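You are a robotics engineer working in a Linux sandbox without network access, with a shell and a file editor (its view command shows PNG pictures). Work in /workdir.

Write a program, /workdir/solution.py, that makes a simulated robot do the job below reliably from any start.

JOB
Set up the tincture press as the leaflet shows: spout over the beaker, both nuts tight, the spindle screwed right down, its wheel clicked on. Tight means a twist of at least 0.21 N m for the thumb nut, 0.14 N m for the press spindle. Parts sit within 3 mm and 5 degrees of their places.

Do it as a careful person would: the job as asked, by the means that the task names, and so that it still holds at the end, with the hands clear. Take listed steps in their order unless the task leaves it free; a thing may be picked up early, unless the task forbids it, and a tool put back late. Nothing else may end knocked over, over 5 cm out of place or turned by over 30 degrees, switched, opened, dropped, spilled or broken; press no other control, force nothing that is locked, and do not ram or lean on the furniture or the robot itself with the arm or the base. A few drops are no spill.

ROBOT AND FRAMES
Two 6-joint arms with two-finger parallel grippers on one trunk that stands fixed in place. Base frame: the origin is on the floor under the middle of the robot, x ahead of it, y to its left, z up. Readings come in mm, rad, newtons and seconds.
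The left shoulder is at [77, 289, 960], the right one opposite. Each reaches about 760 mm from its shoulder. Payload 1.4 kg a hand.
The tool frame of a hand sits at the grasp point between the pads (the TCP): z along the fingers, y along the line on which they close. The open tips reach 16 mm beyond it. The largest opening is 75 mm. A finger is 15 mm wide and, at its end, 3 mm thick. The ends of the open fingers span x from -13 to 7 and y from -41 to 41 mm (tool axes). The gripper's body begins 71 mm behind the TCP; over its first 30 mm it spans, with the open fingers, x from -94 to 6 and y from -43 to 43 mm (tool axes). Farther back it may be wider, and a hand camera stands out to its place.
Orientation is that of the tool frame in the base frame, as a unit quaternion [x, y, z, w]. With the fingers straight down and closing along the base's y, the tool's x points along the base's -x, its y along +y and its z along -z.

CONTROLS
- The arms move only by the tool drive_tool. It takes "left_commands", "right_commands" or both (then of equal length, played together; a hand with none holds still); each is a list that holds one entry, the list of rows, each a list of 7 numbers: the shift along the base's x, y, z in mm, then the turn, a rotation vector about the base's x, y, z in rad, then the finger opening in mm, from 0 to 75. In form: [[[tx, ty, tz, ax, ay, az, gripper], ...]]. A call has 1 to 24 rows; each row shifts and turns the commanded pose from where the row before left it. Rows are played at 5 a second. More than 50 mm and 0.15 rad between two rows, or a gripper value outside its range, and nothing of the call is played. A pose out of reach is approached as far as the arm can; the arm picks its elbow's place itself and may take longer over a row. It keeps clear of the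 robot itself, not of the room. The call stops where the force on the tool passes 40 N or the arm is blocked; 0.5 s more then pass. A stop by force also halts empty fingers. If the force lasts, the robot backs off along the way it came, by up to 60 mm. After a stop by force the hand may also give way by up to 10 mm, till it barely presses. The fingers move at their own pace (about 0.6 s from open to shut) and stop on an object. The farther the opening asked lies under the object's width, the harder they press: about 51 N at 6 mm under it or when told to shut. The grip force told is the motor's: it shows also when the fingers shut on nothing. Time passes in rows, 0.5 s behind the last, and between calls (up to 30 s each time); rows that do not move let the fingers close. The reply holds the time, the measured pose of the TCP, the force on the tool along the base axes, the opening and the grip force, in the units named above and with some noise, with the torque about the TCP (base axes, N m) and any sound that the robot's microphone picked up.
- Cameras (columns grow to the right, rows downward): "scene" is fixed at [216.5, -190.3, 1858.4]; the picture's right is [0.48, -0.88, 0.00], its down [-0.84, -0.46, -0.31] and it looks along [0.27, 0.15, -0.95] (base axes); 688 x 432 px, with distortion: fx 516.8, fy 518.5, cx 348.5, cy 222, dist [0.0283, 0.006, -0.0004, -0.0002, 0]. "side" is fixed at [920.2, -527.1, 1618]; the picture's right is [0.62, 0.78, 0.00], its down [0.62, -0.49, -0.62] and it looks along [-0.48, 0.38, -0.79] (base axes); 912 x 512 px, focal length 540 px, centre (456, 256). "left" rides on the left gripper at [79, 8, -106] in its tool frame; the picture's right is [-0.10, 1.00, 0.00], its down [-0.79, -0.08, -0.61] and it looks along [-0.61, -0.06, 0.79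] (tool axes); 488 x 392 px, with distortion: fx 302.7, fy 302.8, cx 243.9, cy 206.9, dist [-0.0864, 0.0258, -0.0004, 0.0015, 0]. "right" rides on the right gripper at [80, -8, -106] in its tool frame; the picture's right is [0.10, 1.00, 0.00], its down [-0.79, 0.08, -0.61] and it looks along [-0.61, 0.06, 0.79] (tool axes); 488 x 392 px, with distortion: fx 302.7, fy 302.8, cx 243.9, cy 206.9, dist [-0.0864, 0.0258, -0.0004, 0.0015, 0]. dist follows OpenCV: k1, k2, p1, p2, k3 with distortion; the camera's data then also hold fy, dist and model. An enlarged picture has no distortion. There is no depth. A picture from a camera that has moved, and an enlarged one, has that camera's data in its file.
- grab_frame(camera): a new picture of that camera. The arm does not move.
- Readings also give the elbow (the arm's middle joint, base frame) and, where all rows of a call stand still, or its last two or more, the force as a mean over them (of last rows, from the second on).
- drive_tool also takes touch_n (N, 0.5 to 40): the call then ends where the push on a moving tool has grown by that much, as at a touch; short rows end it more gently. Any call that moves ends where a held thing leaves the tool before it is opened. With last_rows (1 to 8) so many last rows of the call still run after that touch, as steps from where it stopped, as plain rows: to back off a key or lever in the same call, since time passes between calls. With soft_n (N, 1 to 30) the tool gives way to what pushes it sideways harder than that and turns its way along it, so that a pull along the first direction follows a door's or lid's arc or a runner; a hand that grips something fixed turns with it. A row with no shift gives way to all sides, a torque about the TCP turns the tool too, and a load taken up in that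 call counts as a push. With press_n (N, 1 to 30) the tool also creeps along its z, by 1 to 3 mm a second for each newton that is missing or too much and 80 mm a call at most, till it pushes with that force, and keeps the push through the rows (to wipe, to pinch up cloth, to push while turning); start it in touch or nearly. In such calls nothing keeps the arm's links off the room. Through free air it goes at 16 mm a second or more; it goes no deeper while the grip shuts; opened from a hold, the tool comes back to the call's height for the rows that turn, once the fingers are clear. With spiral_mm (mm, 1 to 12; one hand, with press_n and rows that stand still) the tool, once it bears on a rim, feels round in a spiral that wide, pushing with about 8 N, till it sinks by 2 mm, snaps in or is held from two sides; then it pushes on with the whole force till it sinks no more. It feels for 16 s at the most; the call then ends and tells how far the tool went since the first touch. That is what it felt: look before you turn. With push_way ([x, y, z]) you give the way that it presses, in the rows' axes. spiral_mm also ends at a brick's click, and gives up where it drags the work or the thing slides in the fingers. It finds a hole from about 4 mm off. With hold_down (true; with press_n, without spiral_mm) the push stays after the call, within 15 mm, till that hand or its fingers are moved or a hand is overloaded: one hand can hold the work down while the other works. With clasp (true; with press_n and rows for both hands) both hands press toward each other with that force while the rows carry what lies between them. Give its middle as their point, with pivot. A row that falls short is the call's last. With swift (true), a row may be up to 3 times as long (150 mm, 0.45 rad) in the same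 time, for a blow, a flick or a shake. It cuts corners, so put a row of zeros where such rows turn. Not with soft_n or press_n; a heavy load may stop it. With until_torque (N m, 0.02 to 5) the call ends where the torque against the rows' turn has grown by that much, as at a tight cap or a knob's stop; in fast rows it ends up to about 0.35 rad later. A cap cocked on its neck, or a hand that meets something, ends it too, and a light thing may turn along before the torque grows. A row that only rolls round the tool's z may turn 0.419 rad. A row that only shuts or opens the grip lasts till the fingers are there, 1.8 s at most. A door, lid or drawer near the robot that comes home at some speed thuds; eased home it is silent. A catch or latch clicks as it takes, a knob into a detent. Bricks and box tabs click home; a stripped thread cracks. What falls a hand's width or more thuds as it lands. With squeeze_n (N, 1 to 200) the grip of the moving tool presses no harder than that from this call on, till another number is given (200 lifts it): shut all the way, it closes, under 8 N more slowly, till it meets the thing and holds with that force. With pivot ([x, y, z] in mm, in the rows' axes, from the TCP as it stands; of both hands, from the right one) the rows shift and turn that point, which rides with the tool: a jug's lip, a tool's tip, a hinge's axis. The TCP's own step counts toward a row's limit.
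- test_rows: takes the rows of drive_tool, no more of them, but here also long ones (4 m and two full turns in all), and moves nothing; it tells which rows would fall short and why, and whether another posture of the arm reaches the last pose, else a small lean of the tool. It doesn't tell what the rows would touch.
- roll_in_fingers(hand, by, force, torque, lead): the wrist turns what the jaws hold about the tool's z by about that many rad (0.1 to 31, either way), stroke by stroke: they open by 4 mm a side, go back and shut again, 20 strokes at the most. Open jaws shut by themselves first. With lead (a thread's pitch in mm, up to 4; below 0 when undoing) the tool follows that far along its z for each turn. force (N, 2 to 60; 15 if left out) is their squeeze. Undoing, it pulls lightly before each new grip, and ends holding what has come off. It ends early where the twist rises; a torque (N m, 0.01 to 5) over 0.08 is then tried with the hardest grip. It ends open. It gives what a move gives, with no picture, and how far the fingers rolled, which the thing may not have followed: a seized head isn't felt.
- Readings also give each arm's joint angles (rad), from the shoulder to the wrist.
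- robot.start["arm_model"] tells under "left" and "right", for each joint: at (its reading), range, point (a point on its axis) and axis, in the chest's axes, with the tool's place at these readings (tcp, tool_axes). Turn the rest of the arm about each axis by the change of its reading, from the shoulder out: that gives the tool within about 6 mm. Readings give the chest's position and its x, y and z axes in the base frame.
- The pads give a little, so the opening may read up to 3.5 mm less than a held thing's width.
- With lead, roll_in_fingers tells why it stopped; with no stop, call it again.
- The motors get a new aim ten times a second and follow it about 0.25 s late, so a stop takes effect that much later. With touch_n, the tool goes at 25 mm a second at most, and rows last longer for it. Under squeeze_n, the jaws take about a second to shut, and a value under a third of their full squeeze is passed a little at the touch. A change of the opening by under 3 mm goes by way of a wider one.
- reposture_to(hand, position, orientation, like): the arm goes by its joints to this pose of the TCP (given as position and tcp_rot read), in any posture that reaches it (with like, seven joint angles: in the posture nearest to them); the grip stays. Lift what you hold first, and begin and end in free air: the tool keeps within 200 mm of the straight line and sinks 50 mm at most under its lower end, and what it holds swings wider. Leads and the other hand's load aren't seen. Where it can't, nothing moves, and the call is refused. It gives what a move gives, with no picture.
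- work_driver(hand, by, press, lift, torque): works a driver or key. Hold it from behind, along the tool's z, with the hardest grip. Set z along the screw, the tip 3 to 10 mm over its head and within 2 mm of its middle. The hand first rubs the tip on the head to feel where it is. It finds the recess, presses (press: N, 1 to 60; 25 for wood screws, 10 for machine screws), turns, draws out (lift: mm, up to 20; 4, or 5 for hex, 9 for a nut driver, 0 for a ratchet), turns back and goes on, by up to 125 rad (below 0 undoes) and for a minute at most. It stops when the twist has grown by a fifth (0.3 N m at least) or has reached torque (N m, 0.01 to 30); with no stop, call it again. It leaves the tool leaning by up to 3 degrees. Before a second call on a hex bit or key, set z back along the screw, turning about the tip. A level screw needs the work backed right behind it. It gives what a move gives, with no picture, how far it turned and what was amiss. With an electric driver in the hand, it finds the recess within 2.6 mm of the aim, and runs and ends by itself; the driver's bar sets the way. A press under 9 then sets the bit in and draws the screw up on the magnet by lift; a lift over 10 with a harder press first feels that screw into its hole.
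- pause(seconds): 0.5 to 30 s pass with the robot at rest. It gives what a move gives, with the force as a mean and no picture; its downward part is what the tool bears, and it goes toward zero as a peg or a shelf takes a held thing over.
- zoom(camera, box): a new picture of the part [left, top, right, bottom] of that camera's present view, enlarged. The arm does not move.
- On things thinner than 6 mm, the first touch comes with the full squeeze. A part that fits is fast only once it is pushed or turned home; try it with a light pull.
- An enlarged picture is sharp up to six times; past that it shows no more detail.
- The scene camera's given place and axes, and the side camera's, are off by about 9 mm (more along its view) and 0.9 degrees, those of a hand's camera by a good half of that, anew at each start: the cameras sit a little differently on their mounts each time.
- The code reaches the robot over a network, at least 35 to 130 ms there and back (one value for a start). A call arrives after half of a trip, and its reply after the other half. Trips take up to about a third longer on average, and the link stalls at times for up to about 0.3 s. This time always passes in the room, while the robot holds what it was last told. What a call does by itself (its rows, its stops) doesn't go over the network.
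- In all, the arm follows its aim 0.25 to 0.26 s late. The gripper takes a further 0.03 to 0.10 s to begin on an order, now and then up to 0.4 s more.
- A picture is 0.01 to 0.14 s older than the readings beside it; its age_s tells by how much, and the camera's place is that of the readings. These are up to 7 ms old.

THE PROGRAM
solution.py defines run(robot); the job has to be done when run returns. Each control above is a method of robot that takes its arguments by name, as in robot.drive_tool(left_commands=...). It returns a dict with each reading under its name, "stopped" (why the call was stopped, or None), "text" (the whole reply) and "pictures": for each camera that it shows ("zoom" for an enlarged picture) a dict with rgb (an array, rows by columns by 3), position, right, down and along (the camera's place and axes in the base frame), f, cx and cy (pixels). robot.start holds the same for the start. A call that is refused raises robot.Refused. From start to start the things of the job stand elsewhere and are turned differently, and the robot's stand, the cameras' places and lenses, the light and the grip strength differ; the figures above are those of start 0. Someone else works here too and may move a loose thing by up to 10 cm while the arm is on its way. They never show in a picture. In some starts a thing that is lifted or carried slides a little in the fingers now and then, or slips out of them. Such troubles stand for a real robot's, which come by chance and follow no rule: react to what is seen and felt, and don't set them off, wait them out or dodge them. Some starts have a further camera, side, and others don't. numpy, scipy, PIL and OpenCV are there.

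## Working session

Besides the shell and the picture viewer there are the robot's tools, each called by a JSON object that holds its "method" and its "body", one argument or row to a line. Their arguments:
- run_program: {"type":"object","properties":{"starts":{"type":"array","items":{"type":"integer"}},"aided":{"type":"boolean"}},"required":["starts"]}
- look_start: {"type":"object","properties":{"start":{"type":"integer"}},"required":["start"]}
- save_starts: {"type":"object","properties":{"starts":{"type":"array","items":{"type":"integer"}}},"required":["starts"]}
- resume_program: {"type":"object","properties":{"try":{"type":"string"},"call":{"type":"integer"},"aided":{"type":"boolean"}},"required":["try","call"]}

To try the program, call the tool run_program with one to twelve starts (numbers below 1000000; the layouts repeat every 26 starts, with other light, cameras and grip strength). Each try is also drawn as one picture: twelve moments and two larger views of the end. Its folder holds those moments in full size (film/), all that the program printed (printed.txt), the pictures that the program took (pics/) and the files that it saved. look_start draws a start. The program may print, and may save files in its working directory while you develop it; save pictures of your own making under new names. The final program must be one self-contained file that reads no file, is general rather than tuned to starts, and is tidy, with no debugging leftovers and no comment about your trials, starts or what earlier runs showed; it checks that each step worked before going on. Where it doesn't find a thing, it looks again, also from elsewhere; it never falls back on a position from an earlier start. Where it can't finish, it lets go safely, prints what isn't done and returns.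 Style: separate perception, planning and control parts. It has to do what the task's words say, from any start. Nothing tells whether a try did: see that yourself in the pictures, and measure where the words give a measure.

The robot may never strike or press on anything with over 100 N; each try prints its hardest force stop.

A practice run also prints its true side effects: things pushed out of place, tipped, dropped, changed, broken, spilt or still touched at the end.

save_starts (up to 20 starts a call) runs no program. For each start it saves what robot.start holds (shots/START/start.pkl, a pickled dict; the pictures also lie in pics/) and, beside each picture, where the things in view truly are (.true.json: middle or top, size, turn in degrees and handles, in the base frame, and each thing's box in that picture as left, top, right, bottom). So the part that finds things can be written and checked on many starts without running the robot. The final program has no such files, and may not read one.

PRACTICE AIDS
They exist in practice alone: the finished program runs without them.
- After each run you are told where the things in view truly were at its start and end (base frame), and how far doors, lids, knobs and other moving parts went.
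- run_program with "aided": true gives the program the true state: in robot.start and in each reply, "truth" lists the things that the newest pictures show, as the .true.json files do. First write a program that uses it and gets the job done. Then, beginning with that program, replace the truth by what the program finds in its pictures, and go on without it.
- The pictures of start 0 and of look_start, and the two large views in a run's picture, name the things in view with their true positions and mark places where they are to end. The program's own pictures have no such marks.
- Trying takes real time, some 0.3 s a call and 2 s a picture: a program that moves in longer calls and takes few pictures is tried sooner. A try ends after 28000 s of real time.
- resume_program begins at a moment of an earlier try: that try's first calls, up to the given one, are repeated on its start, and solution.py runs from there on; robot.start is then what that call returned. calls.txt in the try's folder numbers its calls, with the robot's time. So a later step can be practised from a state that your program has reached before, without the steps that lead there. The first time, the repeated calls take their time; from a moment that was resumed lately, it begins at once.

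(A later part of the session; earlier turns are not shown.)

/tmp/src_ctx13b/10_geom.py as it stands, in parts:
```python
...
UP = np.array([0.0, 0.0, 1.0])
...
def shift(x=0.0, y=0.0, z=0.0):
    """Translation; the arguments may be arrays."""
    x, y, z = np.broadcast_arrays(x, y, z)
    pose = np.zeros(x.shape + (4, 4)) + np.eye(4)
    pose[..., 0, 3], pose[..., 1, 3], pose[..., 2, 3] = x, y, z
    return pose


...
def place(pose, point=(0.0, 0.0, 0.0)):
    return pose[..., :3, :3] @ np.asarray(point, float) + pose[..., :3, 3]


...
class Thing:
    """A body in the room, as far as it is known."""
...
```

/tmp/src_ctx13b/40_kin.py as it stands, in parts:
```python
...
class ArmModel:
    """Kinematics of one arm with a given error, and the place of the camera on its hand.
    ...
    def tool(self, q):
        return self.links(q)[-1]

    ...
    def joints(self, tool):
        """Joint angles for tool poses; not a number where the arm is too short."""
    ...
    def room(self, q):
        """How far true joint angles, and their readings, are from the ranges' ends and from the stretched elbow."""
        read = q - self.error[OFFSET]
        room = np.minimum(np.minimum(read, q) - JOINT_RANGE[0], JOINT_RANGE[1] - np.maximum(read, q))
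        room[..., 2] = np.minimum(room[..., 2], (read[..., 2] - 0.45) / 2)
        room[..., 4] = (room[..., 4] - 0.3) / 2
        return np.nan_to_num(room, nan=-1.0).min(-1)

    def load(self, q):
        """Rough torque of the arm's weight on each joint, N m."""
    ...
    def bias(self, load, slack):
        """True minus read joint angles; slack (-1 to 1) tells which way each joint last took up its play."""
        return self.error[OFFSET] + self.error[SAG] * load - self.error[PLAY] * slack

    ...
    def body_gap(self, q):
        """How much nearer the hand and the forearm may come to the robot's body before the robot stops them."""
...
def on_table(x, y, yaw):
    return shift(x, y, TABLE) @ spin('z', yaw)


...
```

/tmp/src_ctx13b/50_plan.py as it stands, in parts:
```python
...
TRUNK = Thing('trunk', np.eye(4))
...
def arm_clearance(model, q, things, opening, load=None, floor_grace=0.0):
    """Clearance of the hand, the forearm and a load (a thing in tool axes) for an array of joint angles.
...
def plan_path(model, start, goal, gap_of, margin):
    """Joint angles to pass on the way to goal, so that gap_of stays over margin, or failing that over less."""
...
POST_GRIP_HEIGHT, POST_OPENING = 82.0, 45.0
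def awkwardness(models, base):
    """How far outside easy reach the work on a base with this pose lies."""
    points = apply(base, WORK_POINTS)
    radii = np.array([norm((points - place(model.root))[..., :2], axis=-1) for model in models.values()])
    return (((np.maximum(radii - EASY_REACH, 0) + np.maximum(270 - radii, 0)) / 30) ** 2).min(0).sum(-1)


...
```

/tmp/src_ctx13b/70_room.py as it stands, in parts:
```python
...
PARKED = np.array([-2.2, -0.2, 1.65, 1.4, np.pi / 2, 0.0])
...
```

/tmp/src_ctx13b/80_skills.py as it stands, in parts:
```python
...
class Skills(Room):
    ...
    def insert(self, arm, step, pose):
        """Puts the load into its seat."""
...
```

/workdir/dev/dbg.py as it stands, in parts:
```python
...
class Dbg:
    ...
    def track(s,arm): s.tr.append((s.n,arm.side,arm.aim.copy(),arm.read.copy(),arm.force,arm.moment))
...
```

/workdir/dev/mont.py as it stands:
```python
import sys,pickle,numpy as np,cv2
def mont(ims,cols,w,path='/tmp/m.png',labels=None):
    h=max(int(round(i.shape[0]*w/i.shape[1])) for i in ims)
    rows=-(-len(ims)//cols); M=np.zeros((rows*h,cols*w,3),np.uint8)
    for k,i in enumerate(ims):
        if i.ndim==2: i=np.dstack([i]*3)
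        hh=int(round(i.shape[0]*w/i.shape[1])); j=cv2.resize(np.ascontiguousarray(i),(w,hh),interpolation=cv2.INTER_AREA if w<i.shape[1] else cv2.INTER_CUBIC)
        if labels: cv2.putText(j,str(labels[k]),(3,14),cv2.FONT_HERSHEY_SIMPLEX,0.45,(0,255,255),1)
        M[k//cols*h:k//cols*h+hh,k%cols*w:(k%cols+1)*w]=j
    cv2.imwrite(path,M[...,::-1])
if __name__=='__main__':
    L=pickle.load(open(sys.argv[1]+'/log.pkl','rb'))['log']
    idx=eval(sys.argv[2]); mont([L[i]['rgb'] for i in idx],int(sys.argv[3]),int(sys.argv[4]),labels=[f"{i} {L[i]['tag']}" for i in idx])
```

View /tmp/m.png

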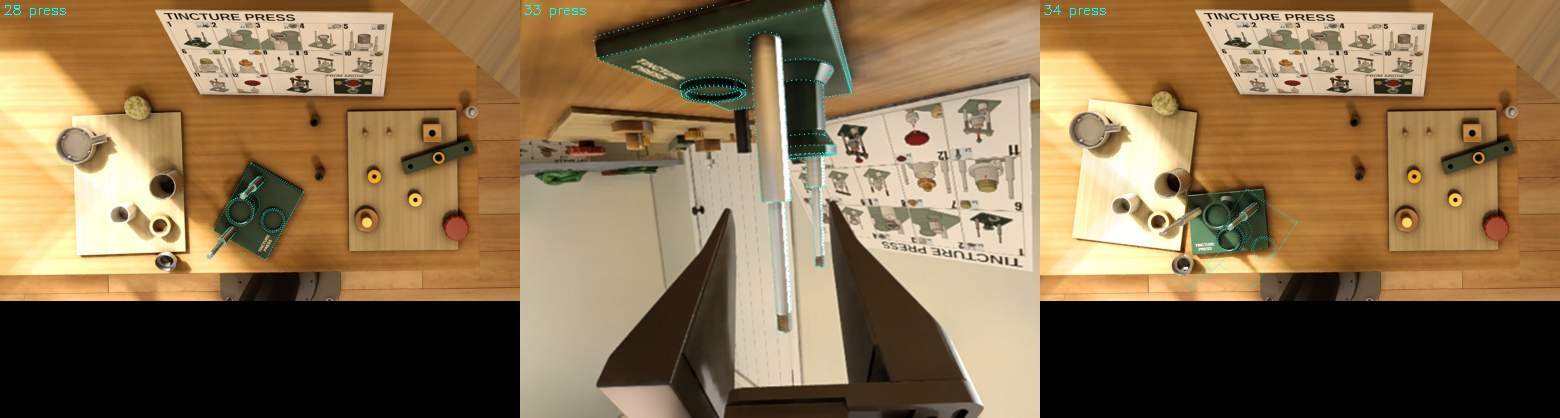

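```bash
cd /workdir && sed -n 1,175p src/50_plan.py; cat dev/dbg.py | head -60
```

```text
# ======================================================================================
# Planning: clearance, paths, grasps
# ======================================================================================

TRUNK = Thing('trunk', np.eye(4))
TRUNK_HULLS = [box_corners(*SHELF), box_corners((-95, -35, 850), (-25, 35, 1520)),
               box_corners((-70, -75, 1440), (40, 75, 1520))]
FAR = 50.0


def clearance(things, centres, radii, floor_grace=0.0):
    """Least gap (FAR at most) between each set of balls and the things or the table."""
    radii = np.broadcast_to(radii, centres.shape[:-1])
    gaps = centres[..., 2] - radii - TABLE + floor_grace
    for thing in things:
        near = norm(centres - thing.middle, axis=-1) < thing.shape.radius + radii + FAR
        if near.any():
            gap = thing.shape.distance(apply(inverse(thing.pose), centres[near])) - radii[near]
            gaps[near] = np.minimum(gaps[near], gap + floor_grace * (thing.kind == 'board'))
    return np.minimum(gaps.min(-1), FAR)


def arm_clearance(model, q, things, opening, load=None, floor_grace=0.0):
    """Clearance of the hand, the forearm and a load (a thing in tool axes) for an array of joint angles.

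    The robot's own body is known exactly, so a small gap to it counts as a large one.
    """
    balls = hand_balls(opening)
    if load is not None:
        points = apply(load.pose, load.shape.creases(8.0)[0])
        balls = np.vstack([balls, np.c_[points, np.ones(len(points))]])
    centres, radii = model.balls(q)
    centres = np.concatenate([apply(model.tool(q), balls[:, :3]), centres], -2)
    return np.minimum(clearance(things, centres, np.r_[balls[:, 3], radii], floor_grace), 20 + 4 * model.body_gap(q))


JOINT_SWEEP = np.array([450.0, 450.0, 350.0, 250.0, 200.0, 110.0])


def sweep(a, b):
    """A measure of the way between two postures, roughly in mm."""
    return norm((a - b) * JOINT_SWEEP, axis=-1)


def via_postures(model, start, goal):
    """Postures over, between and behind two others, through which a path may lead."""
    vias = []
    for q in (start, (start + goal) / 2, goal):
        tool = model.tool(q)
        inward = (place(model.root) - place(tool)) * [1, 1, 0]
        for rise, pull in itertools.product((0, 30, 60, 110, 170, 240), (0, 50, 120)):
            vias.append(model.joints(shift(*(rise * UP + pull * inward / norm(inward))) @ tool))
        for rise, back in itertools.product((0, 40), (40, 90)):
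            vias.append(model.joints(shift(z=rise) @ tool @ shift(z=-back)))
        for posture in ((-0.2, 1.7, 1.3), (0.1, 1.2, 1.2), (-0.5, 1.6, 1.3), (-0.2, 1.3, 1.0)):
            vias.append(np.r_[q[0], posture, np.pi / 2, q[5]])
    vias = np.array(vias)
    return vias[model.room(vias) > 0.03]


def plan_path(model, start, goal, gap_of, margin):
    """Joint angles to pass on the way to goal, so that gap_of stays over margin, or failing that over less."""
    ends = np.array([start, goal])
    end_places, end_gaps = place(model.tool(ends)), gap_of(ends)
    nodes = np.vstack([ends, via_postures(model, start, goal)])
    lengths = sweep(nodes[:, None], nodes) + 30

    @cache
    def kept(first, last):
        """The margin that the straight way between two nodes keeps; near the two ends less is asked."""
        a, b = nodes[first], nodes[last]
        q = a + (b - a) * np.linspace(0, 1, 2 + int(sweep(a, b) / 14))[:, None]
        away = norm(place(model.tool(q))[:, None] - end_places, axis=-1)
        gaps = gap_of(q)
        for posture in model.barred[-4:]:
            if sweep(ends, posture).min() > 60:
                gaps = np.minimum(gaps, sweep(q, posture) / 2 - 10)
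        return gaps[gaps < (end_gaps - 2 + 0.2 * np.maximum(away - 15, 0)).min(1)].min(initial=FAR)

    if kept(0, 1) >= margin:
        return [goal]
    node_gaps = gap_of(nodes)
    for least in (margin, margin * 0.6, 8.0, 4.0):
        usable = {1, *np.flatnonzero(node_gaps >= min(least, end_gaps.min() + 3))}
        queue, done = [(0.0, 0.0, 0, ())], set()
        while queue:
            _, length, node, route = heapq.heappop(queue)
            if node in done or (route and kept(route[-1], node) < least):
                continue
            if node == 1:
                return list(nodes[[*route[1:], 1]])
            done.add(node)
            for other in usable - done:
                total = length + lengths[node, other]
                heapq.heappush(queue, (total + lengths[other, 1] * (other != 1), total, other, (*route, node)))
    raise Setback('there is no free way for the arm')


def view_postures(model, target, things, enough):
    """Free postures in which the hand's camera has a point in view; far ones only where near ones are not enough."""
    away, found = target - place(model.root), []
    for nearest, farthest, tilts in ((230, 380, (-0.2, 1.1)), (300, 480, (-0.5, 1.1)), (400, 600, (-0.7, 1.1))):
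        low, high = (-1.5, -0.5, tilts[0], nearest), (1.5, 0.5, tilts[1], farthest)
        yaw, roll, tilt, distance = np.random.default_rng(0).uniform(low, high, (3000, 4)).T
        tools = spin('z', np.arctan2(-away[1], -away[0]) + yaw) @ spin('x', roll) @ spin('y', np.pi + tilt)
        tools[:, :3, 3] = target - place(tools @ model.mount @ shift(0, -0.3 * distance, distance))
        q = model.joints(tools)
        q = q[model.room(q) > 0.12][:300]
        found += list(q[arm_clearance(model, q, things, 75) >= FAR - 5] if len(q) else q)
        if len(found) >= enough:
            break
    return np.array(found)


def plan_view(models, target, things, number):
    """(side, posture) for a steep look at a point on the table from not too near, another for each number; or None."""
    views = [(side, q) for side, model in models.items() for q in view_postures(model, target, things, 0)]

    def steepness(view):
        line = place(models[view[0]].tool(view[1]) @ models[view[0]].mount) - target
        return line[2] / norm(line) + norm(line) / 2000

    views = sorted(views, key=steepness)[-6:]
    return views[number % len(views)] if views else None


def plan_base_views(model, base, things, count):
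    """Postures from which to look at the base, chosen so that they tell the most about the arm's errors."""
    q = view_postures(model, place(base @ SIGHT_POINT), things, 60)
    if not len(q):
        return []
    load, slack = model.load(q), np.random.default_rng(0).choice([-1.0, 1.0], q.shape)
    seen = q, load, slack, inverse(model.tool(q + model.bias(load, slack)) @ model.mount) @ base
    columns = [sighting_errors(model.with_error(model.error + 0.01 * step), base, *seen) for step in FITTED]
    columns += [sighting_errors(model, base @ step, *seen) for step in (shift(x=0.25), shift(y=0.25), spin('z', 0.001))]
    jacobians = np.stack(columns, -1) * 100
    gains = np.swapaxes(jacobians, 1, 2) @ jacobians
    known, chosen = np.eye(len(columns)), []
    for _ in range(min(count, len(q))):
        chosen.append(np.linalg.slogdet(known + gains)[1].argmax())
        known += gains[chosen[-1]]
    return list(q[chosen])


class Grip:
    """A way to hold a part: the tool's poses in the part's frame (alike by symmetry), and the width held."""

    def __init__(self, tools, width, cost):
        self.tools, self.width, self.cost = tools, width, cost


def symmetries(kind):
    return yaws({'pan': 1, 'bar': 2, 'wheel': WHEEL_TIPS}.get(kind, 24))


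def pinch(depth, tilt):
    """The tool over a frame whose y is the closing line, with the pads' middle at depth below it."""
    return shift(z=-depth) @ spin('y', np.pi + tilt) @ shift(0.42 * depth - 2, 0, depth - FINGERTIP)


# For round parts: width, upper end of the zone to be held, and depth of the pads' middle below that.
ROUND_GRIPS = {'beaker': (44, 42, 8), 'strainer': (47, 23, 4), 'basket': (58, 56, 8), 'pouch': (47, 44, 7),
               'ram': (21.6, 34, 8), 'sleeve': (19.8, 54, 9), 'nut': (29.6, 16, 5.5), 'spindle': (27.4, 56.8, 5.5),
               'wheel': (55.6, 27.5, 10)}
TALL_AND_PLAIN, LOW_GRIP_TOP = ('beaker', 'basket', 'pouch', 'sleeve'), 30
TILTS = 0, 12, 24, 34, 45, -15, -30
FAR_TILTS = TILTS + (-45, -58)
ALL_TILTS = FAR_TILTS + (55, 65, -70) + tuple(sign * tilt for tilt in range(80, 181, 14) for sign in (1, -1))


@cache
def grips(kind, tilts=TILTS):
    """The ways to hold a part that the hand's shape allows, with the hand at these tilts (degrees) to it."""
    if kind in ROUND_GRIPS:
        width, top, depth = ROUND_GRIPS[kind]
import pickle, time, sys, os
class Dbg:
    def __init__(s): s.n=0; s.k=0; s.t0=time.time(); s.rec=[]; s.tr=[]; s.f=open('log.txt','w'); s.t=0; s.tc={}
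    def call(s,name,args,reply):
        s.n+=1; s.args=args; s.t=reply.get('t',s.t); s.last=reply; s.tc[name]=s.tc.get(name,0)+1
        if 'truth' in reply and reply['truth']: s.truth=reply['truth']
        if reply.get('stopped'): s.p('STOP',name,reply['stopped'])
    def p(s,*a):
        a=[np.round(x,1) if isinstance(x,np.ndarray) else ('%.2f'%x if isinstance(x,float) else x) for x in a]
        print('[%d t%.0f r%.0f]'%(s.n,s.t,time.time()-s.t0),*a,file=s.f,flush=True)
    def track(s,arm): s.tr.append((s.n,arm.side,arm.aim.copy(),arm.read.copy(),arm.force,arm.moment))
    def pic(s,tag,picture,things,hiders=(),**extra):
        s.k+=1
        d=dict(tag=tag,n=s.n,jpg=cv2.imencode('.png',picture.rgb)[1],focal=picture.focal,centre=picture.centre+.5,pose=picture.pose,mount=picture.mount,opening=picture.opening,
               things=[(t.kind,t.pose.copy()) for t in things],hiders=[(t.kind,t.pose.copy()) for t in hiders],truth=getattr(s,'truth',None),**extra)
        with open('pics.pkl','ab') as f: pickle.dump(d,f)
        return '#%d'%(s.k-1)
    def save(s,job,tag):
        st=job.state(); pickle.dump(st,open('ck_%d.pkl'%s.n,'wb')); s.p('CHECKPOINT',tag,s.n); pickle.dump(s.tr,open('track.pkl','wb'))
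np.set_printoptions(suppress=True,linewidth=200)
D=Dbg() if 'NODBG' not in globals() else None
```

```bash
cd /workdir && cat > /tmp/t.py <<'EOF'
import sys; sys.path.insert(0,'/workdir/dev')
from ld import *
import re
def state(run,n):
    st=pickle.load(open(f'/workdir/runs/{run}/ck_{n}.pkl','rb'))
    things=[Thing(k,p) for k,p in st['things']]
    return things,{s:ArmModel(s,v[0],v[1]) for s,v in st['arms'].items()},things[st['press'][0]]
things,models,base=state('041_start132',216)
tr=pickle.load(open('/workdir/runs/041_start132/track.pkl','rb'))
m=models['left']
for n,side,aim,read,f,mo in tr:
    if 183<=n<=200 and side=='left':
        q=read+m.bias(m.load(read),np.zeros(6)); T=m.tool(q)
        print(n,np.round(q,2),np.round(place(T)),np.round(T[:3,2],2),'body %.1f'%m.body_gap(q),'gap %.1f'%arm_clearance(m,q,[base],POST_OPENING))
        if n==191:
            back=-55*T[:3,2]+10*UP
            for s in (0.3,0.5,0.7,1):
                qq=m.joints(shift(*back*s)@T); print('  back',s,np.round(qq,2),'body %.1f'%m.body_gap(qq),'base %.1f'%arm_clearance(m,qq,[base],POST_OPENING),'all %.1f'%arm_clearance(m,qq,things+[TRUNK],POST_OPENING))
            for z in (30,60,100,130):
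                qq=m.joints(shift(z=z)@T); print('  up',z,np.round(qq,2),m.room(qq),'body %.1f'%m.body_gap(qq),'base %.1f'%arm_clearance(m,qq,[base],POST_OPENING))
            q0=m.joints(shift(*back*.5)@T); gap=lambda q: arm_clearance(m,q,things+[TRUNK],POST_OPENING)
            path=plan_path(m,q0,PARKED,gap,35.); a=q0
            for b in path:
                qs=a+(b-a)*np.linspace(0,1,200)[:,None]; print('  leg to',np.round(b,2),np.round(place(m.tool(b))),'min gap',np.round(gap(qs)[:40],1)); a=b
for p in ((479.8,-82.3,-83.9),(407.7,-59.6,-37.7),(394.7,-58.3,-29.3),(381.3,-71.2,-20.2)): print(p,awkwardness(models,on_table(p[0],p[1],np.radians(p[2]))))
for r in sorted(glob.glob('/workdir/runs/03[478]*')+glob.glob('/workdir/runs/04*')):
    cks=sorted(int(re.findall(r'ck_(\d+)',f)[0]) for f in glob.glob(r+'/ck_*'))
    if not cks: continue
    th,mo,b=state(r.split('/')[-1],cks[-1]); L=open(r+'/log.txt',errors='ignore').read()
    print(r.split('/')[-1],'%.2f'%awkwardness(mo,b.pose),len(re.findall(r'\] drag ',L)),'pulls;',end=' ')
EOF
OMP_NUM_THREADS=1 python3 /tmp/t.py; echo; grep -n "EASY_REACH\|POST_OPENING =\|POST_GRIP" src/50_plan.py | head -4; grep -n "def stance_costs" -B22 -A22 src/50_plan.py | cut -d- -f2-; grep -n "def body_gap" -A16 src/40_kin.py | cut -d- -f2-
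```

```text
184 [ 0.82  0.06  2.77 -0.75  1.6   0.04] [312.  43. 856.] [ 0.63 -0.61 -0.48] body 17.2 gap 33.2
186 [ 0.82  0.38  2.59 -0.9   1.59  0.02] [345.   3. 823.] [ 0.62 -0.63 -0.47] body 52.1 gap -10.4
188 [ 0.94  0.38  2.52 -0.77  1.91  0.16] [344.  -3. 823.] [ 0.74 -0.45 -0.49] body 30.3 gap -7.8
189 [ 1.01  0.38  2.48 -0.68  2.    0.2 ] [333. -13. 824.] [ 0.76 -0.41 -0.51] body 15.8 gap 6.3
190 [ 1.05  0.37  2.43 -0.58  2.04  0.23] [325. -21. 825.] [ 0.75 -0.39 -0.53] body 6.6 gap 5.2
191 [ 1.04  0.37  2.43 -0.56  2.06  0.27] [326. -16. 823.] [ 0.76 -0.36 -0.54] body 4.0 gap 11.6
  back 0.3 [ 1.07  0.29  2.47 -0.51  2.08  0.29] body -8.7 base -14.8 all -14.8
  back 0.5 [ 1.09  0.24  2.49 -0.47  2.09  0.31] body -17.2 base -48.9 all -48.9
  back 0.7 [ 1.11  0.19  2.51 -0.43  2.11  0.32] body -25.7 base -83.0 all -83.0
  back 1 [ 1.14  0.11  2.53 -0.36  2.13  0.34] body -28.4 base -93.5 all -93.5
  up 30 [ 1.04  0.26  2.4  -0.42  2.06  0.27] 0.37404074913925356 body 4.2 base 11.6
  up 60 [ 1.04  0.17  2.36 -0.28  2.06  0.27] 0.3745034610555117 body 11.7 base 15.7
  up 100 [ 1.04  0.07  2.28 -0.1   2.06  0.27] 0.37512013272398603 body 42.4 base 15.7
  up 130 [1.04 0.01 2.21 0.03 2.06 0.27] 0.3755824260783839 body 69.9 base 18.5
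  leg to [-2.2  -0.2   1.65  1.4   1.57  0.  ] [ -73.  486. 1065.] min gap [-48.9 -32.2 -15.7  -1.6  -7.1  -6.3  -1.   -0.7  -1.4  -1.1   0.2   3.5   8.   13.1  18.7  24.6  30.5  36.   41.6  47.4  50.   50.   50.   50.   50.   50.   50.   50.   50.   50.   50.   50.   50.
  50.   50.   50.   50.   50.   50.   50. ]
197 [ 0.97  0.27  2.49 -0.47  2.24  0.23] [350.  47. 841.] [ 0.85 -0.14 -0.51] body 19.6 gap -1.9
198 [ 0.97  0.15  2.45 -0.29  2.24  0.23] [348.  51. 871.] [ 0.85 -0.13 -0.52] body 18.6 gap 12.5
200 [-2.2  -0.19  1.67  1.38  1.57  0.  ] [ -74.  487. 1057.] [-0.15  0.22 -0.96] body 63.6 gap 50.0
(479.8, -82.3, -83.9) 24.33987448230202
(407.7, -59.6, -37.7) 4.8881529912405615
(394.7, -58.3, -29.3) 3.3822624024913113
(381.3, -71.2, -20.2) 1.1638512273195363
034_start16 0.20 1 pulls; 034_start17 0.26 0 pulls; 034_start18 0.66 1 pulls; 034_start19 0.34 3 pulls; 034_start20 0.00 0 pulls; 037_start21 2.07 1 pulls; 037_start22 0.00 3 pulls; 037_start23 0.79 0 pulls; 037_start24 1.16 3 pulls; 037_start25 0.00 1 pulls; 037_start44 0.46 1 pulls; 038_start104 0.13 2 pulls; 038_start107 0.78 1 pulls; 038_start109 11.64 1 pulls; 038_start114 0.00 0 pulls; 038_start117 1.39 2 pulls; 038_start122 0.44 1 pulls; 040_start131 0.00 0 pulls; 040_start135 4.86 2 pulls; 040_start136 0.03 1 pulls; 040_start138 0.58 1 pulls; 040_start140 0.00 0 pulls; 040_start141 0.19 1 pulls; 041_start132 1.17 15 pulls; 041_start134 0.92 1 pulls; 041_start137 0.76 2 pulls; 041_start139 0.28 1 pulls; 041_start142 0.87 0 pulls; 041_start144 0.58 0 pulls; 
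497:EASY_REACH = np.array([435, 435, 405, 480])
501:POST_GRIP_HEIGHT, POST_OPENING = 82.0, 45.0
508:    return (((np.maximum(radii - EASY_REACH, 0) + np.maximum(270 - radii, 0)) / 30) ** 2).min(0).sum(-1)
547:    tools = np.concatenate([shift(*place(base.pose, post) + POST_GRIP_HEIGHT * UP) @ yaws(24)
        balls = hand_balls(width + 10)
        if (SHAPES[kind].distance(apply(tool, balls[:, :3])) - balls[:, 3]).min() > 1:
            found.append(Grip(symmetries(kind) @ tool, width, cost))
    if kind == 'bar' and tilts != TILTS:
        found += [Grip(symmetries(kind) @ bush_pinch(turn, tilt), 26, 8.0)
                  for turn in np.radians((60, 90, 120)) for tilt in np.radians((-20, -35, -48))]
    return found


def grip_cost(model, grip):
    return grip.cost + 3 * model.failed.count(grip)


def bush_pinch(turn, tilt):
    """The tool with the front corners of its fingertips down on the bar, on either side of the bush."""
    return shift(z=BAR_TOP + 1) @ spin('z', turn) @ spin('y', np.pi + tilt) @ shift(-4.5, 0, 0.5 - FINGERTIP)


# With its elbow bent less than this, the arm is stiff and clumsy.
SUPPLE_ELBOW = 1.0


209:def stance_costs(model, tools, things, opening, backs, strict=True):
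    """Cost of bringing the tool to each pose along a straight way (infinite where it can't be done).

    backs holds the shift from each pose to the beginning of its way. A strict plan keeps some room
    in hand for what is measured later.
    """
    backs = np.broadcast_to(backs, tools[:, :3, 3].shape)
    q = model.joints(np.stack([shift(*(backs * part).T) @ tools for part in (0, 0.25, 0.55, 1)], 1))
    room = model.room(q).min(1)
    costs = np.full(len(tools), np.inf)
    ok = room > (0.05 if strict else 0.015)
    if ok.any():
        gap = arm_clearance(model, q[ok], things, opening, floor_grace=4.0).min(1)
        elbow, swing, roll = q[ok, 0][:, [2, 4, 5]].T
        posture = (25 * np.maximum(0.2 - room[ok], 0) + 8 * np.maximum(SUPPLE_ELBOW - elbow, 0)
                   + 0.3 * roll ** 2 + (swing - np.pi / 2) ** 2)
        costs[ok] = np.where(gap > (1.5 if strict else -1), posture + 30 / np.maximum(gap, 1), np.inf)
    return costs


class Pick:
    """A grasp on a part where it stands: the tool in the part's frame, the way back from it, the opening."""

125:    def body_gap(self, q):
        """How much nearer the hand and the forearm may come to the robot's body before the robot stops them."""
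        frames = self.links(q - self.bias(self.load(q), 0))
        shoulder, elbow, pitch, wrist = (place(frame) for frame in frames[:4])
        forearm = np.stack([place(frames[3], WRIST_MOTOR), wrist, pitch, (elbow + pitch) / 2], -2)
        centres = np.concatenate([apply(frames[4], GUARDED[:, :3]), forearm], -2)
        radii, y = np.r_[GUARDED[:, 3], [36] * 4], -300 * self.sign
        gaps = (shelf_distance(apply(frames[4], OPEN_HAND[:, :3])) - 0.8 * OPEN_HAND[:, 3] - 11,
                shelf_distance(forearm) - 56,
                rod_distance(centres, (-60, 0, 860), (-60, 0, 1800)) - radii - 63,
                rod_distance(centres, (60, y, 860), (60, y, 960)) - radii - 75,
                rod_distance(centres, (60, -y, 860), (60, -y, 1220)) - radii - 85,
                (rod_distance(centres, shoulder, elbow) - radii - 65)[..., :-1])
        return np.concatenate(gaps, -1).min(-1)

    def hulls(self, q, opening):
        """Sets of points whose hulls cover the arm and its hand."""
```

```bash
cd /workdir && cat src/30_survey.py | sed -n 1,110p; grep -n "pouch" src/*.py | cut -c1-190; for r in runs/04[01]_start*; do echo "== $r"; awk '/take pouch/{f=1} f{print} /DONE pouch/{f=0}' $r/log.txt | grep -a -E "take pouch|inserted|centred|placed" | cut -d']' -f2- | cut -c1-110; done
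```

```text
# ======================================================================================
# Perception: finding things in a view of the whole table
# ======================================================================================

TOP_VIEW_SCALE = 1.4


def top_view(tiles, pose, area):
    """Joins enlarged pictures of a camera at pose into one that looks straight down on the points of area."""
    down = shift(*place(pose)) @ spin('z', -np.pi / 2) @ spin('x', np.pi)
    focal = TOP_VIEW_SCALE * (place(pose)[2] - TABLE)
    pixels = Picture(np.zeros((1, 1, 3)), focal, (0.5, 0.5), down).pixels(area)
    centre, size = -pixels.min(0), tuple(int(v) // 2 * 2 for v in np.ptp(pixels, axis=0))
    total, weight = np.zeros((*size[::-1], 3), np.float32), np.zeros(size[::-1], np.float32)
    for tile in tiles:
        lens = np.array([[tile['f'], 0, tile['cx'] - 0.5], [0, tile['f'], tile['cy'] - 0.5], [0, 0, 1]])
        warp = np.array([[focal, 0, centre[0]], [0, focal, centre[1]], [0, 0, 1]]) @ (inverse(down) @ pose)[:3, :3]
        warp = warp @ inverse(lens)
        rows, columns = (np.minimum(np.arange(n), np.arange(n)[::-1]).clip(0, 20) for n in tile['rgb'].shape[:2])
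        share = cv2.warpPerspective(np.outer(rows, columns).astype(np.float32), warp, size) + 1e-5
        total += share[..., None] * cv2.warpPerspective(tile['rgb'], warp, size, flags=cv2.INTER_CUBIC,
                                                        borderMode=cv2.BORDER_REPLICATE)
        weight += share
    picture = Picture((total / weight[..., None]).astype(np.uint8), focal, centre + 0.5, down)
    picture.blank = cv2.dilate((weight < 0.5).astype(np.uint8), np.ones((7, 7))) > 0
    return picture


def grid(frame, low, high, step):
    """Points on the table, about step apart, that fill a rectangle given in a frame."""
    x, y = (np.linspace(a, b, 2 * int(np.ceil((b - a) / step)) + 1)[1::2] for a, b in zip(low, high))
    return apply(frame, [(a, b, 0) for a in x for b in y])


def candidates(picture, kind, turns, spots, reach, count):
    """The best matches of a thing in any of the turns within reach of any of the spots; if need be, one for a place."""
    found = [slid(picture.halved, Thing(kind, shift(*spot) @ turn), reach) for spot in spots for turn in turns]
    best = []
    for _, thing in best_first(found):
        if len(found) <= count or len(best) < count and all(norm(thing.middle - other.middle) > 15 for other in best):
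            best.append(thing)
    return best


def best_match(picture, kind, turns, spots, reach, tilt=0.005):
    """(score, thing) of the one large thing of a kind."""
    return best_of(refine(picture, thing, (tilt, tilt, 0.1, 8, 8, 8), widths=(8, 6, 4, 2.5, 1.5, 1.2))
                   for thing in candidates(picture, kind, turns, spots, reach, 4))


def find_base(picture):
    """The base, and the motion of the camera under which it stands level on the table."""
    score, base = best_match(picture, 'base', yaws(60), grid(shift(z=TABLE), (100, -550), (750, 550), 130), 65, 0.015)
    if score < 0.45:
        raise Setback('the base is not in sight')
    move = turned_about(picture.eye, np.cross(base.pose[:3, 2], UP))
    move = shift(z=TABLE - place(move @ base.pose)[2]) @ move
    return Thing('base', on_table(*place(move @ base.pose)[:2], heading(base.pose))), move


FIXTURES = [[('ring', 75, -95)], [('block', 65, 110), ('pin', -85, 110), ('pin', -30, 110)]]
BOARD_DISTANCE = 630.0


def find_boards(picture, base):
    """The two boards, which lie side by side with the base between them, and what is fixed on them."""
    score, first = best_match(picture, 'board', yaws(90, np.pi), grid(shift(z=TABLE), (50, -650), (700, 750), 350), 175)
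    beyond = first.pose @ shift(np.sign(place(inverse(first.pose) @ base.pose)[0]) * BOARD_DISTANCE)
    turns = spin('z', heading(first.pose) + np.radians(np.arange(-16, 17, 2)))
    other_score, second = best_match(picture, 'board', turns, [place(beyond)], 90)
    if score < 0.45 or other_score < 0.25:
        raise Setback('the boards are not in sight')
    poses = [on_table(*board.middle[:2], heading(board.pose)) for board in (first, second)]
    poses = [pose @ spin('z', np.pi * (pose[:3, 1] @ place(base.pose) < 0)) for pose in poses]
    choices = [[Thing(kind, pose @ shift(x, y, 8)) for pose, group in zip(order, FIXTURES) for kind, x, y in group]
               for order in (poses, poses[::-1])]
    fixtures = max(choices, key=lambda things: sum(refine(picture, thing, widths=(2, 1.5))[0] for thing in things))
    return [Thing('board', pose) for pose in poses] + fixtures


def workplace(things):
    """A frame on the table in the middle between the boards; its y points away from the robot."""
    a, b = (thing.pose for thing in things if thing.kind == 'board')
    along = (place(a) - place(b)) * np.sign((place(a) - place(b)) @ a[:3, 0])
    return on_table(*(place(a) + place(b))[:2] / 2, np.arctan2(along[1], along[0]))


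def find_leaflet(picture, frame):
    turns = spin('z', heading(frame) + np.radians(np.arange(-21, 22, 3)))
    return best_match(picture, 'leaflet', turns, grid(frame, (-180, 200), (180, 480), 40), 20)


def without(picture, things):
    """The picture with the edges of known things, and all of the leaflet's sheet, left blank."""
    blank = picture.blank.astype(np.uint8)
    for x, y in np.round(picture.pixels(visible_edges(picture, things, spacing=2.0)[0])).astype(int):
        cv2.circle(blank, (int(x), int(y)), 3, 1, -1)
    copy = Picture(picture.rgb, picture.focal, picture.centre + 0.5, picture.pose)
    copy.blank = blank > 0
    for thing in things:
        if thing.kind == 'leaflet':
            copy.blank_out(apply(thing.pose, thing.shape.skin))
    return copy


def colour(picture, thing):
    """Tint, blueness and brightness (as logarithms) within a thing's outline, glare left out; or None."""
    corners = cv2.convexHull(picture.pixels(apply(thing.pose, thing.shape.skin)).astype(np.float32))[:, 0]
    where = corners.mean(0) + np.linspace(0.1, 0.9, 24)[:, None, None] * (corners - corners.mean(0))
    x, y = np.round(where[picture.shows(where)]).astype(int).T
src/10_geom.py:249:    'pouch': Shape([lathe((0, 0), (17, 0), (22.1, 2.4), (24.1, 8.5), (24.1, 35.5), (22.1, 41.6), (17, 44), (0, 44))]),
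src/10_geom.py:294:RESTS = {'beaker': (0, 90, 180), 'strainer': (0, 47, 180), 'pan': (0, 180), 'basket': (0, 90), 'pouch': (0, 90),
src/10_geom.py:299:REVERSIBLE = 'basket', 'pouch', 'sleeve'
src/20_vision.py:254:    """How far a fit may tilt a part, as a factor: the lumpy outline of the pouch tells little about that."""
src/20_vision.py:255:    return 0.15 if part.kind == 'pouch' and lean(part.pose) < 0.08 else 1.0
src/30_survey.py:121:           'pouch': ((-0.09, -0.02, 0.19), (0.04, 0.14, 0.2)), 'ram': ((0.04, -0.35, -0.29), (0.04, 0.09, 0.2)),
src/50_plan.py:162:ROUND_GRIPS = {'beaker': (44, 42, 8), 'strainer': (47, 23, 4), 'basket': (58, 56, 8), 'pouch': (47, 44, 7),
src/50_plan.py:165:TALL_AND_PLAIN, LOW_GRIP_TOP = ('beaker', 'basket', 'pouch', 'sleeve'), 30
src/50_plan.py:302:         Step('pouch in the basket', 'pouch', (0, POST_Y, 80), 56, release=35),
src/50_plan.py:303:         Step('ram on the pouch', 'ram', (0, POST_Y, 124), 12),
src/60_arm.py:8:WEIGHTS = {'beaker': 0.65, 'strainer': 0.2, 'pan': 0.9, 'basket': 2.0, 'pouch': 0.5, 'ram': 0.4, 'sleeve': 0.65,
src/80_skills.py:5:SQUEEZE = {'beaker': 25, 'strainer': 18, 'pan': 45, 'basket': 25, 'pouch': 20, 'ram': 30, 'sleeve': 30, 'bar': 50,
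src/80_skills.py:14:    play = 6.0 if step.kind in ('pouch', 'sleeve') else 4.5 if step.kind == 'strainer' and held else 3.2
src/80_skills.py:17:    slant = 0.16 if step.kind in ('pouch', 'sleeve') else 0.07 if held else 0.085
== runs/040_start131
 take pouch left cost 5.25 tilt -30.00 open 65 back [ 0.  0. 45.]
 inserted [ 5.5  0.8 -2.3 -2.9  0.5 34.1]
 centred [  1.5 -10.6   7.7  -0.8  -0.3  36.5]
 placed 0.58 [ 8.8 16.8 -0.1  0.  -0.6  1.4]  #96
== runs/040_start135
 take pouch left cost 1.15 tilt -0.00 open 65 back [ 0.  0. 45.]
 take pouch right cost 0.92 tilt -15.00 open 65 back [ 0.  0. 45.]
 inserted [-8.8  6.8  2.7 -0.9 -0.3 32.9]
 centred [-6.4  3.  12.4 -0.7 -1.1 35.7]
 centred [-6.8  1.9 17.5 -0.1 -0.5 35.8]
 placed 0.53 [-2.6  7.2 -0.5 -0.3 -0.6  1. ]  #106
== runs/040_start136
 take pouch left cost 0.89 tilt -0.00 open 65 back [ 0.  0. 45.]
 inserted [ 4.3  0.9  2.4 -0.7  1.  31. ]
 centred [-12.2 -10.5 -34.   -0.3  -0.3  34.8]
 placed 0.55 [13.7 -2.6  0.2  1.   0.2  1.6]  #92
== runs/040_start138
 take pouch left cost 0.88 tilt -0.00 open 65 back [ 0.  0. 45.]
 inserted [ 1.3 -0.6 -1.8  0.8 -0.5 33.4]
 centred [ 2.5 -9.3 -9.8  1.4 -0.1 35.4]
 centred [ -5.3 -10.5 -59.7   0.1  -0.   35.7]
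 placed 0.59 [  6.9 -16.5   0.7  -0.   -0.1   1.8]  #87
== runs/040_start140
 take pouch left cost 0.87 tilt -0.00 open 65 back [ 0.  0. 45.]
 inserted [-9.3 -2.3 -4.6 -0.8 -0.4 32.3]
 placed 0.49 [ 15.4 -15.   -0.   -0.7  -0.4   1.6]  #101
== runs/040_start141
 take pouch left cost 1.11 tilt -30.00 open 65 back [ 0.  0. 45.]
 inserted [-13.9  18.9  -3.2  -3.1  -3.   32.7]
 centred [-7.1  8.5 -4.9 -0.4 -0.3 34.3]
 placed 0.59 [10.9 -1.6  0.   0.7 -0.6  0.2]  #96
== runs/041_start132
== runs/041_start134
 take pouch left cost 0.87 tilt -58.00 open 65 back [ 0.  0. 45.]
 take pouch right cost 1.30 tilt -0.00 open 65 back [ 0.  0. 45.]
 inserted [ 4.3 -3.1 -1.1 -0.4 -0.8 34.6]
 placed 0.52 [-0.2 16.9 -0.9  1.4  1.8  4.2]  #90
== runs/041_start137
 take pouch left cost 0.95 tilt -30.00 open 65 back [ 0.  0. 45.]
 inserted [ 2.1 13.4 -4.6 -3.1 -0.2 29.4]
 centred [  7.9   0.8 -13.7  -1.2   0.6  34.6]
 centred [  5.    1.  -10.8  -2.9   0.   30.6]
 centred [  5.3 -14.3  -7.4  -0.3  -0.1  36.4]
 placed 0.65 [ 2.3 14.3  0.1 -0.9  0.   0.3]  #121
== runs/041_start139
 take pouch left cost 0.89 tilt 24.00 open 65 back [ 0.  0. 45.]
 inserted [ 2.6  2.1  1.2  0.9 -0.7 33.9]
 centred [-15.6   3.  -31.5   0.1  -0.1  35.4]
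 placed 0.60 [ 8.1 12.6 -0.9 -0.1  1.5  2.6]  #87
== runs/041_start142
 take pouch left cost 0.96 tilt -0.00 open 65 back [ 0.  0. 45.]
 inserted [ 1.   2.2 -2.6 -2.1 -0.7 35.2]
 centred [ 13.4   4.4 161.7   0.    0.5  34. ]
 placed 0.51 [ 20.5 -24.8   0.8  -0.5   0.5   1.6]  #81
== runs/041_start144
 take pouch left cost 0.88 tilt -0.00 open 65 back [ 0.  0. 45.]
 inserted [-0.5  0.7  6.5 -1.3  0.5 33.5]
 centred [ 4.3 -7.  60.5  0.3  0.3 35.2]
 placed 0.53 [  2.4 -20.8   1.4   0.6   0.6   2.4]  #87
```

```bash
cd /workdir && cat dev/h10.py; grep -n "plan_path\|arm_clearance(" src/*.py dev/dry.py | cut -c1-170; grep -n "def refind" -A22 src/30_survey.py; grep -n "def locate_placed" -A22 src/20_vision.py;  ls -d runs/03[0-9]* | tr '\n' ' '; grep -l -a "release" runs/*/log.txt runs/*/printed.txt | head
```

```text
def drop_test(job):
    job.survey(); job.calibrate_arms()
    variants=['now','soft','narrow','norelax','low','soft3']
    for n in range(30):
        try:
            var=variants[n%len(variants)]
            if 'pouch' in job.missing(): job.search()
            part=[t for t in job.things if t.kind=='pouch'][0]; things=job.obstacles(part)
            if not upright(part):
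                job.transfer(part,plan_righting(job.models,part,things)); continue
            picks=possible_picks(job.models,part,TILTS,things)
            _,side,pick=picks[0]
            if n==0:
                way=next(transfers(job.models,part,[picks[0]],[side],things)); job.transfer(part,way); continue
            home=part.pose
            arm=job.take(side,part,pick)
            arm.move(shift(z=25 if var=='low' else 35)@part.pose@inverse(arm.load.pose),7.0)
            if var.startswith('soft'): arm.set_fingers(0,squeeze_n=1 if var=='soft' else 3)
            w=arm.width
            pic=job.close_up(arm,arm.held); job.check_load(arm,pic); held=arm.held; tool=arm.tool
            arm.load=None
            if var!='norelax': arm.relax()
            t1=arm.tool
            arm.set_fingers(w+4 if var=='narrow' else 56)
            thing=Thing('pouch',rest(held,job.things,tipping=False)); job.things.append(thing)
            pic=job.close_up(arm,thing); s,x=locate(pic,thing,job.others(thing),12); thing.pose=x.pose
            y=tool[:3,1]*[1,1,0]; y/=norm(y); H=np.array([np.cross(y,-UP),y,UP])
            D.p('DROP',var,side,'w',w,'score',s,'moved',H@(x.middle-held.middle),'relax',H@(place(t1)-place(tool)),'open',H@(place(arm.tool)-place(t1)),'lean',np.degrees(lean(held.pose)),np.degrees(lean(x.pose)),D.true(x))
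            arm.set_fingers(70); arm.back_off()
        except Setback as e:
            D.p('SETBACK',e); job.recover(None)
Job.work=drop_test
src/50_plan.py:23:def arm_clearance(model, q, things, opening, load=None, floor_grace=0.0):
src/50_plan.py:61:def plan_path(model, start, goal, gap_of, margin):
src/50_plan.py:109:        found += list(q[arm_clearance(model, q, things, 75) >= FAR - 5] if len(q) else q)
src/50_plan.py:221:        gap = arm_clearance(model, q[ok], things, opening, floor_grace=4.0).min(1)
src/50_plan.py:557:                gaps = arm_clearance(model, model.joints(dragged), bases, POST_OPENING + 20, floor_grace=FAR)
src/70_room.py:59:        if arm_clearance(arm.model, goal, things, arm.opening) < -3:
src/70_room.py:61:        path = plan_path(arm.model, arm.q, goal, lambda q: arm_clearance(arm.model, q, things, width, arm.load), margin)
src/90_job.py:63:            if arm_clearance(arm.model, arm.q, self.obstacles(), arm.opening) < 15:
185:def refind(picture, group, reach, turn):
186-    """The level motion, up to reach mm and about turn rad, that a rigid group of things has made, and its score."""
187-    middle = group[0].middle
188-    guesses = []
189-    for angle in np.arange(-turn, turn + 0.01, 0.1):
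190-        move = turned_about(middle, angle * UP)
191-        slide, score = slide_search(picture.halved, moved(group, move), reach)
192-        guesses.append((score, slide @ move))
193-    move = best_of(guesses)[1]
194-    more, score = fit([picture], moved(group, move), shift(*place(move, middle)), (0.001, 0.001, 0.1, 8, 8, 0.5),
195-                      widths=(8, 6, 4, 2.5, 1.5, 1.2))
196-    return more @ move, score
197-
198-
199-def align_camera(picture, things):
200-    """The motion of a picture's camera under which it sees the known things where they are."""
201-    move = slide_search(picture.halved, things, 35)[0]
202-    more = fit([picture], moved(things, move), picture.pose, [0.015] * 3 + [9] * 3, widths=(10, 8, 6, 4, 2.5, 1.5))[0]
203-    return inverse(more @ move)
204-
205-
314:def locate_placed(picture, part, hiders, reach=8):
315-    """(score, thing) of a part that sits on the press, perhaps somewhat askew."""
316-    looks = part.looks
317-    if part.kind == 'pan':
318-        looks = [Thing(part.kind, part.pose @ turn) for turn in spin('z', np.linspace(-0.18, 0.18, 7))]
319-    guesses = [part] + [slid(picture, look, reach, hiders, level=False)[1] for look in looks]
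320-    found = [refine(picture, guess, (0.04, 0.04, 0.06, 1.5, 1.5, 2.5), hiders, (6, 4, 2.5, 1.5, 1.2))
321-             for guess in guesses]
322-    return best_of(found) if best_of(found)[0] > found[0][0] + 0.03 else found[0]
323-
324-
325-def locate_held(picture, part, tool, hiders=(), loose=False):
326-    """Pose of a part between the fingers, and how well it fits; a loose one may have swung far round the pads."""
327-    pads = tool @ shift(z=8)
328-    best, swings = (part.pose, 0.0), (0.0, -0.2, 0.2, -0.45, 0.45) if loose else (0.0,)
329-    for swing, look in [(None, part), *itertools.product(swings, part.looks)]:
330-        guess = pads @ spin('y', swing or 0.0) @ inverse(pads) @ look.pose
331-        if swing is not None:
332-            guess = slide_search(picture, [Thing(part.kind, guess)], 7, hiders, level=False)[0] @ guess
333-        doubt = *np.multiply((0.03, 0.06, 0.03), 1 if swing else tilt_freedom(part)), 2, 1.5, 2
334-        move, score = fit([picture], [Thing(part.kind, guess)], pads, doubt, hiders)
335-        if score > best[1] + (0.08 if swing else 0.01):
336-            best = move @ guess, score
runs/030_start0 runs/031_start0 runs/031_start10 runs/031_start27 runs/031_start31 runs/031_start33 runs/031_start36 runs/031_start37 runs/031_start39 runs/031_start41 runs/031_start62 runs/032_start26 runs/032_start27 runs/032_start31 runs/032_start36 runs/032_start37 runs/032_start39 runs/032_start40 runs/032_start41 runs/033_start2 runs/033_start3 runs/034_start16 runs/034_start17 runs/034_start18 runs/034_start19 runs/034_start20 runs/035_start18 runs/036_start18 runs/037_start21 runs/037_start22 runs/037_start23 runs/037_start24 runs/037_start25 runs/037_start44 runs/038_start104 runs/038_start107 runs/038_start109 runs/038_start114 runs/038_start117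 runs/038_start122 runs/039_start109 runs/039_start114 runs/039_start36 
```

```bash
cd /workdir && awk '/take pouch right/{f=1} f{print} /DONE ram/{f=0}' runs/041_start134/log.txt | cut -c1-150 | head -40; python3 dev/ld.py 041_start134 "85,87,90" 3 520
```

```text
[292 t449 r736] take pouch right cost 1.30 tilt -0.00 open 65 back [ 0.  0. 45.]
[293 t450 r738] reset aim True [ 0.9 -0.   0.   0.  -1.3  0.8]
[296 t459 r745] rest 0.87 [-0.   0.4  0.1 -0.2 -0.  -0. ]
[297 t459 r747] inspect pouch 0.57 shift [ 4.3 -2.1  3. ] at [367.1  51.1 765. ] lean 0.24  #80
[299 t462 r750] rest 0.97 [-0.1  0.1  0.1  0.   0.  -0. ]
[300 t462 r750] between 0.58 [ 2.6  1.2  0.  -2.2 -0.4 -0.2]
[300 t462 r750]    settle [-1.9 -2.4  1.  -2.   1.3 -1.1] 2.11
[302 t464 r752] rest 0.97 [ 0.4  0.4  0.1 -3.1 -0.2  0. ]
[303 t465 r753] rest 0.97 [0. 0. 0. 0. 0. 0.]
[303 t465 r753]    settle [-12.9 -11.7   0.9  -0.8  -1.1  -2.3] 2.17
[305 t467 r755] rest 0.97 [ 0.5 -0.1  1.4 -0.6  0.5 -0.2]
[305 t467 r755]    settle [ -8.7 -14.9   4.9   0.   -0.3  -0.7] 0.67
[306 t469 r757] width 47.00 47
[308 t471 r760] rest 0.89 [ 0.4 -0.1  0.1 -0.8 -0.1  0. ]
[309 t471 r761] load 0.55 [ 2.6  0.4 -0.  -1.   0.3 -3.6] w 47.00 #81
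[309 t471 r761] bring 6.08 0.00
[312 t480 r771] rest 0.98 [ 0.1 -0.2 -0.5  1.6 -0.1 -1.9]
[314 t481 r774] load 0.58 [ 1.  -1.3 -0.   0.1  0.  -0.1] w 47.00 #82
[315 t481 r776] press 0.49 4 drift [-9.4 -1.5  1.1 -2.5  1.1  1.3] ['#83', '#84']
[316 t483 r778]    settle [ 7.3 -3.4  5.1  0.5  0.4  2. ] 1.04
[317 t484 r779]    settle [ 7.4 -4.4 13.7  0.6  0.1  2.7] 1.26
[318 t485 r781]    settle [ 4.1  3.2 13.7 -1.1 -0.6 -0.6] 1.29
[319 t486 r783]    settle [  5.8   1.3 -11.2   0.3   0.4  -0.8] 0.64
[319 t486 r783] hover [ 2.  10.2 11.4 -0.3 -0.5 60.8]
[320 t488 r785] entered [ 15.  -20.8  11.    2.6   1.   46.9]
[321 t488 r787] lowered [ 3.  -2.5 -0.6 -0.3 -0.6 34.2] [9.  4.5 1.3]
[322 t488 r788] load 0.41 [ 0.3 -0.5 -0.   0.1  0.  -0.1] w 47.00 #85
[323 t488 r790] press 0.48 4 drift [-10.2  -0.8   1.6  -2.5   1.2   0.9] ['#86', '#87']
[323 t488 r790] inserted [ 4.3 -3.1 -1.1 -0.4 -0.8 34.6]
[328 t492 r798] press 0.46 4 drift [-9.3 -3.7  2.  -2.1  1.   1.7] ['#88', '#89']
[328 t492 r798] placed 0.52 [-0.2 16.9 -0.9  1.4  1.8  4.2]  #90
[328 t492 r798] DONE pouch in the basket  want [441.3 -96.7 842. ]
[328 t492 r798] CHECKPOINT pouch 328 cpu 86
[330 t499 r805] take ram left cost 2.07 tilt -30.00 open 39.60 back [ 0.  0. 45.]
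[331 t500 r806] reset aim True [ 2.7  0.3  0.1 -0.2  0.2 -0.1]
[334 t506 r813] inspect ram 0.72 shift [-0.6  1.5  2.2] at [381.1 264.1 766.8] lean 0.46  #91
[336 t508 r816] between 0.68 [-5.9 -3.3  0.3  0.5 -0.1 -0.1]
[336 t508 r816]    settle [-5.  -9.7  1.   1.9  0.2  1.1] 1.76
[337 t509 r817]    settle [-7.2 -6.   3.4  1.   0.8  0.7] 1.21
[338 t510 r819] width 20.70 21.60
```

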